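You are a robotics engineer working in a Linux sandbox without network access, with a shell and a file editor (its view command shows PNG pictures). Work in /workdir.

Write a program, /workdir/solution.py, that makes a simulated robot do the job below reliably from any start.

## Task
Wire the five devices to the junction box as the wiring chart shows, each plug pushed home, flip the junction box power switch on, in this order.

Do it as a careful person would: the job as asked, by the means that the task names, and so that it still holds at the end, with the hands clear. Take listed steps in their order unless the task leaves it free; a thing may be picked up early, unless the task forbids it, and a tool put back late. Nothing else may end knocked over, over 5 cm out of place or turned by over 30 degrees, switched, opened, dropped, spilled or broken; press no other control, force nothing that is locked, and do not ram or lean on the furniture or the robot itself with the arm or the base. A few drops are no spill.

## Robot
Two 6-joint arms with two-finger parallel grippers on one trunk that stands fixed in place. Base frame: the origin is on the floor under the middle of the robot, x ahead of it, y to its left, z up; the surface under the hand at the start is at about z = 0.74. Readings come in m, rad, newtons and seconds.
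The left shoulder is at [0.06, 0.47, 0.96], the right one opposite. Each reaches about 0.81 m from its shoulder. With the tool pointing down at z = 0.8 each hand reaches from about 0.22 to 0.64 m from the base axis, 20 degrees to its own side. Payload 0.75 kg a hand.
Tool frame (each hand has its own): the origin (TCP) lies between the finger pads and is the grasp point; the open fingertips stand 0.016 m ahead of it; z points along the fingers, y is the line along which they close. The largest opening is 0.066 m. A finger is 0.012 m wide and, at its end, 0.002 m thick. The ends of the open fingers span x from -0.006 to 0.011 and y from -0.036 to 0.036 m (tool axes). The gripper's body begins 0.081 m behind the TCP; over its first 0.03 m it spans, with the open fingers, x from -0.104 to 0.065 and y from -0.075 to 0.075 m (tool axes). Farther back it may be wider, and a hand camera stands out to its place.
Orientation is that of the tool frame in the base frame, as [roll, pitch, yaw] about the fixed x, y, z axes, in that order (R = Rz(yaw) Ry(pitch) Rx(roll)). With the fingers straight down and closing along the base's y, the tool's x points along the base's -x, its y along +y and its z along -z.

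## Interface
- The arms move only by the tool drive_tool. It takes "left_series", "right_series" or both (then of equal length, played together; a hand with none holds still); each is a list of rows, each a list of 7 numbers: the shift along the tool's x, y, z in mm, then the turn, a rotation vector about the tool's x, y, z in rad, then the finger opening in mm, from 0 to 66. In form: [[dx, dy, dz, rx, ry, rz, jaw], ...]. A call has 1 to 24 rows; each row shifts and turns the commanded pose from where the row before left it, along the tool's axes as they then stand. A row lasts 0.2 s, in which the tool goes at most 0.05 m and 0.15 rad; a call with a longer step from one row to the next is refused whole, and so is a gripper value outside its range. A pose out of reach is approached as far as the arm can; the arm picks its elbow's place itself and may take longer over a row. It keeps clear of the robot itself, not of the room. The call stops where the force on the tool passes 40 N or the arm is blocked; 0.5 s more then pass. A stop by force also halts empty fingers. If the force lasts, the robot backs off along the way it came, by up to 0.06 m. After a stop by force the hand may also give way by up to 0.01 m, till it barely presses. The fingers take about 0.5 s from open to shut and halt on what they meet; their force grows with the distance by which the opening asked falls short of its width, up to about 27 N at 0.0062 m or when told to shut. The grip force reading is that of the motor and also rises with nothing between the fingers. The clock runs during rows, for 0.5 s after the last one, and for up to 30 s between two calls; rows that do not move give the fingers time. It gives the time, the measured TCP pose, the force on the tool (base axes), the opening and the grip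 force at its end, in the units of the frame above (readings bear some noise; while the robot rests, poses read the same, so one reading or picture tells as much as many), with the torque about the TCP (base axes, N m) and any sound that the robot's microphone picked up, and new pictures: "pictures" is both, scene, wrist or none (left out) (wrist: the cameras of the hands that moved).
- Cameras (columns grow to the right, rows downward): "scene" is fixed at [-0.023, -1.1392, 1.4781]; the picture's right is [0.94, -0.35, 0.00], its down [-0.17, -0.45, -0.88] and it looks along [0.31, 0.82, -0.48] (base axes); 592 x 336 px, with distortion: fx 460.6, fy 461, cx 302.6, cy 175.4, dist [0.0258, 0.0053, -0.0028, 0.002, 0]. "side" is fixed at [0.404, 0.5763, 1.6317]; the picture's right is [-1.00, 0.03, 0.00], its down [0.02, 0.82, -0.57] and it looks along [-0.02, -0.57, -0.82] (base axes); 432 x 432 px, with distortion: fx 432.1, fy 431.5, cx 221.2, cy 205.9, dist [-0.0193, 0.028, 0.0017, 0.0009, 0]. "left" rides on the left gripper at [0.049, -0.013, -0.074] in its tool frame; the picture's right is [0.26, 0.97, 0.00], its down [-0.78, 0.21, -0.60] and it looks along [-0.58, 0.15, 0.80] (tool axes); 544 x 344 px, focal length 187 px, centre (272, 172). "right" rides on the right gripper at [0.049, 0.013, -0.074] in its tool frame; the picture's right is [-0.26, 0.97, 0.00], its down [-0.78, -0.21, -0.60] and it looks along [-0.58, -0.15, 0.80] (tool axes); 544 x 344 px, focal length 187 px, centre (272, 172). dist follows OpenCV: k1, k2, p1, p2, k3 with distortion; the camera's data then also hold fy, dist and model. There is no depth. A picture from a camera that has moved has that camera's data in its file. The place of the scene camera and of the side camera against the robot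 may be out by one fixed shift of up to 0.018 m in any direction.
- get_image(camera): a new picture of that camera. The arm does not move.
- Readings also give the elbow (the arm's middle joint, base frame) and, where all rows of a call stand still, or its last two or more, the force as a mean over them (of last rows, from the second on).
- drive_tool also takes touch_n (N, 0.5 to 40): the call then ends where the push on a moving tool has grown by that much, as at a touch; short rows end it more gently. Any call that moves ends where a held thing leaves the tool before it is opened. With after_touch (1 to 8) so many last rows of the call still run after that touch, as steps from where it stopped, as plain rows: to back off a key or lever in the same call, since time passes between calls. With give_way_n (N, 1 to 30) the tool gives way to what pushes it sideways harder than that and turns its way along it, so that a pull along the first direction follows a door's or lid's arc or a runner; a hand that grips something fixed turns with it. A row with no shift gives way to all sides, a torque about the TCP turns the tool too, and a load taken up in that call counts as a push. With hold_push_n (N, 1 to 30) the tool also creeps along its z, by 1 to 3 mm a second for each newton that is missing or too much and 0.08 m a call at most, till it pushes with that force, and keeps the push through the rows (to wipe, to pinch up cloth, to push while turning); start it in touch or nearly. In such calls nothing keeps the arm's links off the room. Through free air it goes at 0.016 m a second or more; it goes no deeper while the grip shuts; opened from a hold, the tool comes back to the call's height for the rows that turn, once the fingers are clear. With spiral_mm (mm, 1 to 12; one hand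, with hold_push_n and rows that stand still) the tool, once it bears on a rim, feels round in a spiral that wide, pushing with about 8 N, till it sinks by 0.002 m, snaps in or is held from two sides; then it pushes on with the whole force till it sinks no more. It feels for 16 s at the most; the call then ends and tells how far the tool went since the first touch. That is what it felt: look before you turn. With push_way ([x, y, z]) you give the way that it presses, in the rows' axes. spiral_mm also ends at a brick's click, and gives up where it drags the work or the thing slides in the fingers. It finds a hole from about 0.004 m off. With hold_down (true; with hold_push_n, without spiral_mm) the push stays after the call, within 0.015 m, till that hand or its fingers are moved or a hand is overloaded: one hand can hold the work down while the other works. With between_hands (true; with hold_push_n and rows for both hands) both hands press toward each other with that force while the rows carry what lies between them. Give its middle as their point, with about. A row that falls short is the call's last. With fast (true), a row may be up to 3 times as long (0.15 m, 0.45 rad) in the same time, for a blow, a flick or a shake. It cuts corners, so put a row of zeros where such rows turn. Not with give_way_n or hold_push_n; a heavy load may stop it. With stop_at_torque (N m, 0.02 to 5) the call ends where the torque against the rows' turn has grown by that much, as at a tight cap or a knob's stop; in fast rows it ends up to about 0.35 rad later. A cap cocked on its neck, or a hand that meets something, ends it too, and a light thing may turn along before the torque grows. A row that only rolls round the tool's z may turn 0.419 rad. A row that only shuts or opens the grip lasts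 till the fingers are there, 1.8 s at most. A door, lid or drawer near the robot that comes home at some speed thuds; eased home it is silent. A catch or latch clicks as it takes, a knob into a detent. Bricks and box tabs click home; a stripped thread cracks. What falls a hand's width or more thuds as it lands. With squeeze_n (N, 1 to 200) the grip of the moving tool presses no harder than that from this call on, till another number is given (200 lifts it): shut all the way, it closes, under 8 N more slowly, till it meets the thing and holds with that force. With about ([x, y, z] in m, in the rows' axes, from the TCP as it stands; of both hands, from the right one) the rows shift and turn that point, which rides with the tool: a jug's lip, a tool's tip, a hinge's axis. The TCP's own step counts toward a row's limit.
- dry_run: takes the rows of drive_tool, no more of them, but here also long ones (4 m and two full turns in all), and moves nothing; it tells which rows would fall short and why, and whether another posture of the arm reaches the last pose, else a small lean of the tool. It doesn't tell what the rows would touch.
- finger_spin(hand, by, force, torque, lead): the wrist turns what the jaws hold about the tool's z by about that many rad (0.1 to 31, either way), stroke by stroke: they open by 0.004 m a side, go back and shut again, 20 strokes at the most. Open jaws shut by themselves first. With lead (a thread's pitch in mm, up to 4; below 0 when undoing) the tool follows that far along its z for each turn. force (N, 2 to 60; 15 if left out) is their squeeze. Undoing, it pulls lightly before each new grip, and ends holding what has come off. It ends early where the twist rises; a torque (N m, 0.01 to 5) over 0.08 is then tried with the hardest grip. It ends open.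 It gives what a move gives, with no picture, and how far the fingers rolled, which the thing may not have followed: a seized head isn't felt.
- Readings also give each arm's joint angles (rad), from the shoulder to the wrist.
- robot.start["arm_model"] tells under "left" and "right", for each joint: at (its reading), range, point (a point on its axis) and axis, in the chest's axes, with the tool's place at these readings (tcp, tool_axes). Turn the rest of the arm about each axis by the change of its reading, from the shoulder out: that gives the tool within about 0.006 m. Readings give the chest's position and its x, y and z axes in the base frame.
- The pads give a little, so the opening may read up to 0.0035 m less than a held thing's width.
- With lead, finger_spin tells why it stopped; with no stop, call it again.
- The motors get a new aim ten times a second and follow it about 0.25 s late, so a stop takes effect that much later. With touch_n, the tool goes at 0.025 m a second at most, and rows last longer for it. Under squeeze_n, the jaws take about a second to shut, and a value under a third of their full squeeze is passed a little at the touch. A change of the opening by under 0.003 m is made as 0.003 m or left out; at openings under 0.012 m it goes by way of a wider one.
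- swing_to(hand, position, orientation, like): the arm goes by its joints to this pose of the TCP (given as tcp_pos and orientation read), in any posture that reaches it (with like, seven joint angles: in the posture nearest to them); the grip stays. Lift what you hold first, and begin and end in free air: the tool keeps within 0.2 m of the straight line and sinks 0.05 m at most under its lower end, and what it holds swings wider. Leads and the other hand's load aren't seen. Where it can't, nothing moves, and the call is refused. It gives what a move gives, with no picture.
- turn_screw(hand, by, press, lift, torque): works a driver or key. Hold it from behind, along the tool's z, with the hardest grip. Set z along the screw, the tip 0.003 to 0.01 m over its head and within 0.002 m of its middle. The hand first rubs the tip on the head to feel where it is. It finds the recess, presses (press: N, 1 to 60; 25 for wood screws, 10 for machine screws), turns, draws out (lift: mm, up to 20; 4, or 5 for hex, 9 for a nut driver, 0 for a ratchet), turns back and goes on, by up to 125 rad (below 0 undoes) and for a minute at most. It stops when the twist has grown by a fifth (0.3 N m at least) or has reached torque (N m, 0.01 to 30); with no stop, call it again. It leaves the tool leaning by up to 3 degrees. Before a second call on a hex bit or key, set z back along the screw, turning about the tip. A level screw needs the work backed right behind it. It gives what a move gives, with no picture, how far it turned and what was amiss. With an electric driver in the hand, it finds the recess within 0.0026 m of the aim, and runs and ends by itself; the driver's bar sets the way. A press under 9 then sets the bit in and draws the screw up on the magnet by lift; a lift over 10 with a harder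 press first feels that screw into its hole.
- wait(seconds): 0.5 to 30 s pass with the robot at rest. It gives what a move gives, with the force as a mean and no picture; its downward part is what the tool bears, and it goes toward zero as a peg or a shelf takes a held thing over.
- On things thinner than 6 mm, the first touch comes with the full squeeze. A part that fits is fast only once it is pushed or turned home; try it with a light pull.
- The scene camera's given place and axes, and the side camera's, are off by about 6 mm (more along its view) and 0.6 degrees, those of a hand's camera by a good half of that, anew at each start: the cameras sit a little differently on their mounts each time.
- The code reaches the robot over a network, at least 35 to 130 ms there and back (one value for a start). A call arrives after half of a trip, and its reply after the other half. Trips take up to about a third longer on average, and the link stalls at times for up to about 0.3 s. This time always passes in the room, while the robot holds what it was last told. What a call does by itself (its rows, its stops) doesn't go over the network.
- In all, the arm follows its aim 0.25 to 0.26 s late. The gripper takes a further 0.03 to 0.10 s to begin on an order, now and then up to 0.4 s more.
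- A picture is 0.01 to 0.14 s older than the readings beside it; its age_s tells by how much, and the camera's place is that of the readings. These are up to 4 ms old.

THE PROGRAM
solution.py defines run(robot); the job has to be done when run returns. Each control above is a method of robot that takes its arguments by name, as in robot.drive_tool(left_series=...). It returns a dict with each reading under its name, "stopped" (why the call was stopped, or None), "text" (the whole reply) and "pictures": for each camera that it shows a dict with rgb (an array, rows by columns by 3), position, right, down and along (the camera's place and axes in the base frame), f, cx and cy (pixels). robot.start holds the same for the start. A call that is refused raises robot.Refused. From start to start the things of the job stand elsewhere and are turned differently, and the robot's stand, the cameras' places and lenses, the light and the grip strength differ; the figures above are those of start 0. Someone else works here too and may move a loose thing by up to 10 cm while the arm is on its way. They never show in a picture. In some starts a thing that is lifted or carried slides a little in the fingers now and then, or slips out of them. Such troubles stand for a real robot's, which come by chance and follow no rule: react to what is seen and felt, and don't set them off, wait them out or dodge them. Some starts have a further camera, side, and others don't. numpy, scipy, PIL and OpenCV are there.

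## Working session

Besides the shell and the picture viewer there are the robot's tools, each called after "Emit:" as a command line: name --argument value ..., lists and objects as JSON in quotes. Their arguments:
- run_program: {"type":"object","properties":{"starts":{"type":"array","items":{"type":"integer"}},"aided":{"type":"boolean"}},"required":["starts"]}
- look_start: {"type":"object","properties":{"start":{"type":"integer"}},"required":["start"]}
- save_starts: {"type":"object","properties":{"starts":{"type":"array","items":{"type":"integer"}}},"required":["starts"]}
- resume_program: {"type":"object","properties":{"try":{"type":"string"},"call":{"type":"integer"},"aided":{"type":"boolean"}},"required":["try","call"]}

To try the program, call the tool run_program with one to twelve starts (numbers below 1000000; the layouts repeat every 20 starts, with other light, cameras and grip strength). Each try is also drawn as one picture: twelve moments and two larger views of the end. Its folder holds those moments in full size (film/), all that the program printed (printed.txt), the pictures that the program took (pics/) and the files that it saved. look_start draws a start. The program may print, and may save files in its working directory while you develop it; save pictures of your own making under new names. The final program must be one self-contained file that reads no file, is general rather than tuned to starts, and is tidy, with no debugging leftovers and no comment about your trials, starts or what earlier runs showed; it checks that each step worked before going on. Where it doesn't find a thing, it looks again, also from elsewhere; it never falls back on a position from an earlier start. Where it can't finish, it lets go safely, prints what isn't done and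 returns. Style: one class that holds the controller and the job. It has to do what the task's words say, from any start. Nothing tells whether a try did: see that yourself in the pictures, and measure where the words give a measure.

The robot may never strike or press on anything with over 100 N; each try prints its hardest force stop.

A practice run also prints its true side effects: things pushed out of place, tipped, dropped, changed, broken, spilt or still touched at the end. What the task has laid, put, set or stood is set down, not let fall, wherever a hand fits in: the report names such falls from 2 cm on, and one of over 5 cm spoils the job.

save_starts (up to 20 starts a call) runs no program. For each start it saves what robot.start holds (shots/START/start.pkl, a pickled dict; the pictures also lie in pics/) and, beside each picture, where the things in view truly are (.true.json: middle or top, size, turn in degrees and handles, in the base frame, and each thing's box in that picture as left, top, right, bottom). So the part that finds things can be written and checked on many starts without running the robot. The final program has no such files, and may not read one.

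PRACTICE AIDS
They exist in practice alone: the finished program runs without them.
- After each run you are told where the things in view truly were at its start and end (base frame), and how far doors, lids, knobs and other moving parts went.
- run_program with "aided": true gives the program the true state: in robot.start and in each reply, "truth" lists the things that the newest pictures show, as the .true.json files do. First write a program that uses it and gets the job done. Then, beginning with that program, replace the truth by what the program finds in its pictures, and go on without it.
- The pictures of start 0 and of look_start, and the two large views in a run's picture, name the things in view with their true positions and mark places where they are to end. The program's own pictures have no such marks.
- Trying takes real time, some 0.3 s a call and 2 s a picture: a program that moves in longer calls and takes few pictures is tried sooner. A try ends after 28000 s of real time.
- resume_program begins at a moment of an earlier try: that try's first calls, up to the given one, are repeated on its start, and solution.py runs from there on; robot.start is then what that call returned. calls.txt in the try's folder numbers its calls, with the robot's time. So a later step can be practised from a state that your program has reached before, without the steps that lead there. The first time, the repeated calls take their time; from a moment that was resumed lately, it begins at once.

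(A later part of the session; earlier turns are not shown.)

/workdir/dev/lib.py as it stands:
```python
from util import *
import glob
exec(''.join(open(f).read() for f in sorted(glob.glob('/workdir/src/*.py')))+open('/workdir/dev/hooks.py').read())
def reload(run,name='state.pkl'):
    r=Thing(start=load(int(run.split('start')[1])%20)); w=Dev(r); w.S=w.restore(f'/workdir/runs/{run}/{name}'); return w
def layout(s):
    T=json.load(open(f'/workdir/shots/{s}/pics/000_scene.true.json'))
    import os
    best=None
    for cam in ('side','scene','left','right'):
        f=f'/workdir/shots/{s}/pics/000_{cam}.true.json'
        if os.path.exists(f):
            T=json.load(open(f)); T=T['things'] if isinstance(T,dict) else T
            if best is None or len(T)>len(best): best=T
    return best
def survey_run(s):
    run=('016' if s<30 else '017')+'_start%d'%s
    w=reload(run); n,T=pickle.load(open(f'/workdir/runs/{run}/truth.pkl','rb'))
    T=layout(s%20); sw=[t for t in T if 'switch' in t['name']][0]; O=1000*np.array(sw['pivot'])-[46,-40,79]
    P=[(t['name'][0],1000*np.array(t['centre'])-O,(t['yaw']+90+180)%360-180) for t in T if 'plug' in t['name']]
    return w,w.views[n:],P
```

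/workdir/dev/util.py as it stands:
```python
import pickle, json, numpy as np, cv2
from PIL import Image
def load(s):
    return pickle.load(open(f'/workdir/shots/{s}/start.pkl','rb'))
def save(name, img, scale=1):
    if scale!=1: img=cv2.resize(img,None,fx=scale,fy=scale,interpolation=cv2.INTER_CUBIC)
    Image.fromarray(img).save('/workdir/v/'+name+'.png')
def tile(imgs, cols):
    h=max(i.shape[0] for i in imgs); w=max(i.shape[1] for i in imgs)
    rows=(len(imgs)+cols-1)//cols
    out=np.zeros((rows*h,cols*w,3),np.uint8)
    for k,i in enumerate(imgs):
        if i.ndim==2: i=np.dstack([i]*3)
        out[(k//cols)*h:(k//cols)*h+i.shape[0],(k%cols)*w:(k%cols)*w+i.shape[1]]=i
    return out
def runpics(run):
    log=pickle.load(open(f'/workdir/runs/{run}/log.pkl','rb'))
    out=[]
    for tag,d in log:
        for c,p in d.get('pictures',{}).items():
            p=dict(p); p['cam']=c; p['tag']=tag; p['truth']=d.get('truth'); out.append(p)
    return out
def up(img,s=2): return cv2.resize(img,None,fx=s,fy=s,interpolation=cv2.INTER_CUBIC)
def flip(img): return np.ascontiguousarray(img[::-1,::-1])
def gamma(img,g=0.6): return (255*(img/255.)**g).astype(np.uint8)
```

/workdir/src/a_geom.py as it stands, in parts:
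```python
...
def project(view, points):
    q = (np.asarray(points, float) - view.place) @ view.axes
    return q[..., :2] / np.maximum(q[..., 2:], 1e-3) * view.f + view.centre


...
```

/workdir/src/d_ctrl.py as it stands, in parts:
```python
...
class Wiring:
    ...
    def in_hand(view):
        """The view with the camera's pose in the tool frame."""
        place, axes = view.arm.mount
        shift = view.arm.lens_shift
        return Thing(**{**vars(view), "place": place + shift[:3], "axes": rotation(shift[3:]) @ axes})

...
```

View /workdir/v/m2.png

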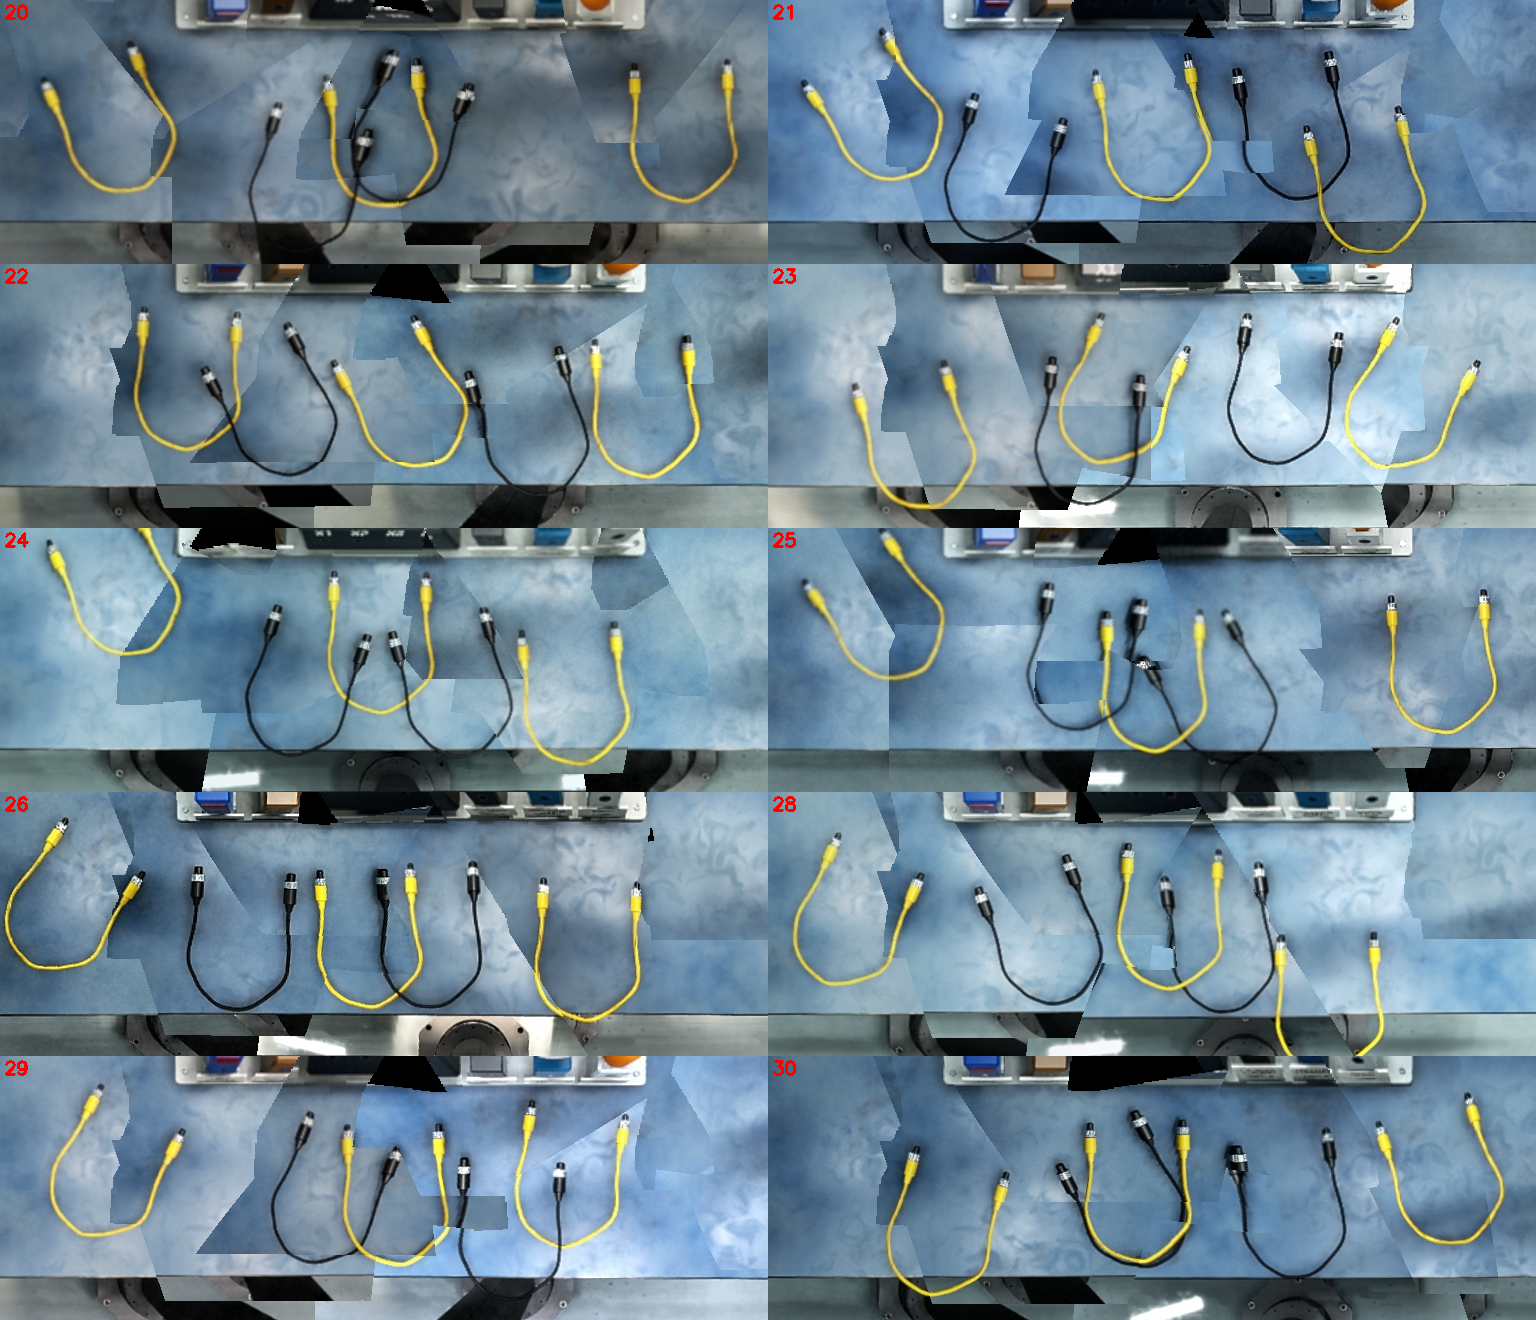

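View /workdir/v/m1.png

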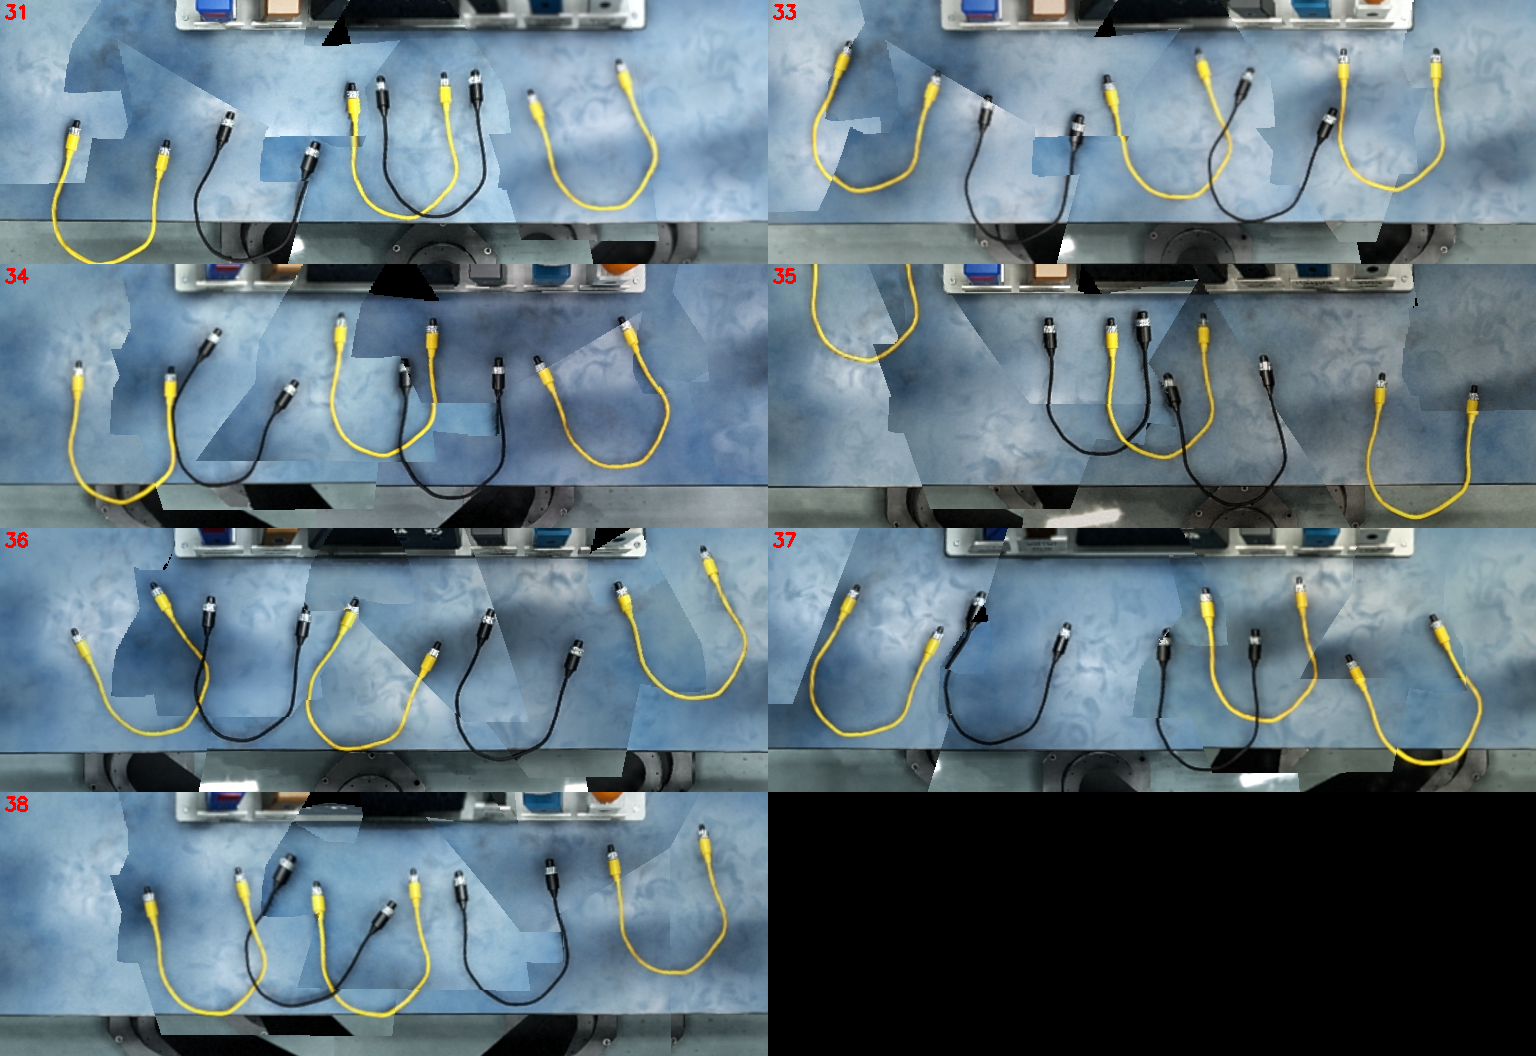

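```bash
cd /workdir/dev; cut -c1-330 ../runs/015_start0/printed.txt | grep -v "^  shut\|^  carried" | tail -62; cat > m3.py <<'E'
from lib import *
w=reload('015_start0'); out=[]
for v in w.views:
    if v.gap<20:
        c=project(w.in_hand(v),(0,0,10)).astype(int); out.append(up(gamma(flip(v.rgb[c[1]-45:c[1]+65,c[0]-40:c[0]+40]),0.7),4))
save('m1',tile(out,5))
E
python3 m3.py
```

```text
True
marks [12, 19, 11, 6, 3, 2, 6, 20, 18, 11, 6, 3, 3, 6] [0.23 0.58 0.88] [468.98 -48.54 738.8 ] 0.47
  left [-0.85 -0.04  0.16  1.24  1.28 -2.01] [ 48.39 -14.58 -73.88] [ 0.07 -0.32 -0.25 -1.8  -0.13  1.05]
  right [ 2.18  0.39 -0.23 -4.82 -0.87  2.51] [ 47.03  19.55 -73.74] [ 0.31  0.35  0.04  1.61  1.84 -0.12]
calibrated at 35.7
X1 t 35.7 namespace(kind='y', place=array([-88.,  70.,   7.]), h=7.0, tilt=90, n=8) left 20 0 
  hold [-1.78  0.   13.  ] [-87.  70.   7.] 7.0 90
  near 2 [-28.  -1.  -1.] 0.0 90
   0:[ 0.8 -1.2  0.3] F[-2.  4.  0.] 5:[ 4.2 -0.1 -0.1] F[-7.  3.  0.] 10:[9.5 0.3 0.1] F[-12.   3.   0.] SNAP None
  end [-15.   0.   0.] 1.0 91
cylinder switch t 55.5 namespace(kind='y', place=array([-65., -45.,   7.]), h=-1.0, tilt=90, n=9) right 20 0 
  hold [-0.97  0.   12.92] [-64. -45.   7.] -1.0 90
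  near 5 [-28.    1.3   0. ] 0.0 90
   0:[ 0.6 -0.6 -1.5] F[-3. -1. -0.] 5:[ 2.  0. -1.] F[-6.  0. -2.] 10:[ 4.   0.1 -1.3] F[-10.   2.  -4.] 15:[ 4.8  0.2 -0.9] F[-13.   2.  -7.] 20:[ 9.3  0.6 -0.6] F[-20.  -0.  -2.] SNAP None
  end [-15.    0.3  -1. ] 0.0 92
gripper valve t 82.3 namespace(kind='b', place=array([-121.,  138.,    8.]), h=10.0, tilt=90, n=6) left 20 0 
  hold [-1.11  0.   12.96] [-121.  138.    8.] 11.0 90
  near 2 [-28.   -0.3   0. ] 0.0 90
   0:[ 0.1  0.6 -0.2] F[-3.  0.  1.] 5:[ 2.2  0.3 -0.1] F[-6.  1.  0.] 10:[ 4.6  0.6 -0.2] F[-12.   3.   1.] 15:[ 7.8  0.8 -0.3] F[-14.   0.  -1.] 20:[10.3  1.  -0.3] F[-21.   2.  -1.] SNAP None
  end [-14.   -0.3   0. ] 0.0 90
X5 t 105.7 namespace(kind='b', place=array([-110.,  -43.,    9.]), h=-40.0, tilt=86, n=7) right 20 0 
  hold [ 0.58  0.   13.73] [-108.  -40.    9.] -39.0 88
  near 1 [-28.   1.  -1.] 1.0 90
   0:[-0.2  0.1 -0.7] F[-2. -2.  0.] 5:[ 2.1 -0.2 -0.7] F[-6. -2. -0.] 10:[ 4.3  0.2 -0.9] F[-12.  -2.  -2.] 15:[ 5.5  0.2 -0.9] F[-15.  -1.  -2.] 20:[10.  -0.1  0.8] F[-17.   0.  -8.] SNAP None
  end [-14.   0.   0.] 0.0 89
X4 t 130.3 namespace(kind='b', place=array([-23., -13.,   8.]), h=-57.0, tilt=90, n=2) right 20 0 
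  hold [-10.5    0.    27.34] [-21. -13.   8.] -63.0 90
  near 4 [-22.  19. -38.] -58.0 90
   0:[-2.3  1.4  0.3] F[-2. -2.  1.] 5:[ 9.8 -8.4  1.6] F[-2. -2.  0.] 10:[ 31.1 -14.2   5.9] F[-2. -1.  0.] 15:[ 35.7 -14.1   7.1] F[-28. -17.  16.] 20:[ 34.8 -15.8   6.6] F[-1. -2.  0.]  stopped in row 4 (right hand): the force on the tool passed its limit at 42 N (the readings are from after the stop); the commanded pose is n
  end [-22.  19. -38.] -58.0 90
signal lamp t 156.8 namespace(kind='b', place=array([ -28., -159.,    8.]), h=-39.0, tilt=90, n=3) right 20 0 
  hold [-3.96  0.   29.32] [ -29. -152.    8.] -45.0 90
  near 1 [-24.   54.5 -34. ] -46.0 75
   0:[-0.9 43.6 12.4] F[ 2. 18. -5.] 5:[ 2.8 43.  14. ] F[ 0. 18. -3.] 10:[11.8 43.3 17.5] F[ 0. 17. -2.] 15:[25.5 42.2 21.9] F[-2. 15. -3.] 20:[44.2 43.  26.9] F[-7. 14. -0.] 25:[42.6 45.7 26.8] F[ 0.  1. -2.]  stopped in row 9 (right hand): the force on the tool passed its limit at 42 N (the readings are from after the stop); 
  end [-77.  106.5 -22. ] -17.0 13
light barrier t 190.3 namespace(kind='y', place=array([-89., 416.,   7.]), h=23.0, tilt=90, n=0) left 20 0 
  hold [ 1.64  0.   13.72] [-88. 412.   7.] 24.0 90
  near 4 [-27.   -0.4   0. ] 1.0 90
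   0:[-0.1  0.1 -0.4] F[-3.  2.  0.] 5:[ 1.2  0.5 -0. ] F[-4. -0. -2.] 10:[ 3.4  0.7 -0.2] F[-11.   1.  -1.] 15:[ 4.6  0.8 -0.4] F[-13.  -0.  -2.] 20:[ 6.3  1.1 -0.4] F[-14.  -2.  -3.] 25:[ 9.5  1.1 -0.6] F[-23.  -1.  -1.] SNAP None
  end [-14.   -0.4   0. ] 0.0 90
X2 t 216.3 namespace(kind='y', place=array([-53., 268.,   7.]), h=84.0, tilt=90, n=1) left 20 0 
  hold [-2.31  0.   18.86] [-51. 268.   7.] 85.0 90
  near 4 [-27.   0.   0.] 1.0 91
   0:[ 0.2 -1.1  0.1] F[-4.  6.  1.] 5:[ 1.8 -0.6 -0.2] F[-8.  5.  0.] 10:[ 3.5 -0.1 -0.2] F[-8. -4. -0.] 15:[4.9 0.6 0.4] F[-17.   6.   1.] 20:[9.8 1.2 0.7] F[-22.   5.   0.] SNAP None
  end [-14.   0.   0.] 0.0 90
X3 t 244.9 namespace(kind='y', place=array([ -71., -313.,    7.]), h=2.0, tilt=90, n=4) right 20 0 
  hold [ 8.17  0.   16.74] [ -71. -311.    7.] 3.0 90
  near 5 [-24.   1.   5.] 1.0 90
   0:[-0.7  2.7  4.6] F[-4. -4.  0.] 5:[-0.9  3.4  3.6] F[-7. -3.  1.] 10:[-0.7  3.6  3.5] F[-12.   1.   2.] 15:[-0.6  3.8  3.5] F[-17.  -1.   0.] 20:[0.8 3.7 4.9] F[-22.  -3.   0.] 25:[4.  2.1 6.6] F[-0. -1. -1.]  stopped in row 2 (right hand): the arm was blocked; the commanded pose is now the measured one
  end [-44.   5. -32.] 9.0 63
pressure switch t 278.1 namespace(kind='y', place=array([-121., -271.,    8.]), h=-74.0, tilt=87, n=5) right 20 0 
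  hold [-2.27  0.   13.38] [-119. -264.    9.] -74.0 86
  near 5 [-26.    4.4   4. ] 0.0 92
   0:[-0.5  3.8  3.2] F[-3. -0.  1.] 5:[0.3 3.7 3.7] F[-8. -0.  2.] 10:[0.2 3.9 3.4] F[-17.  -3.   4.] 15:[0.3 3.7 3.3] F[-21.  -1.   4.] 20:[0.4 3.6 3.3] F[-25.  -1.   2.] 25:[1.7 4.3 3.9] F[-33.  -2.   2.] 30:[2.1 4.2 3.9] F[-31.  -3.   3.] 35:[3.7 4.2 4.1] F[-35.  -2.   0.]  None
  end [-40.   17.4 -39. ] -27.0 90
```

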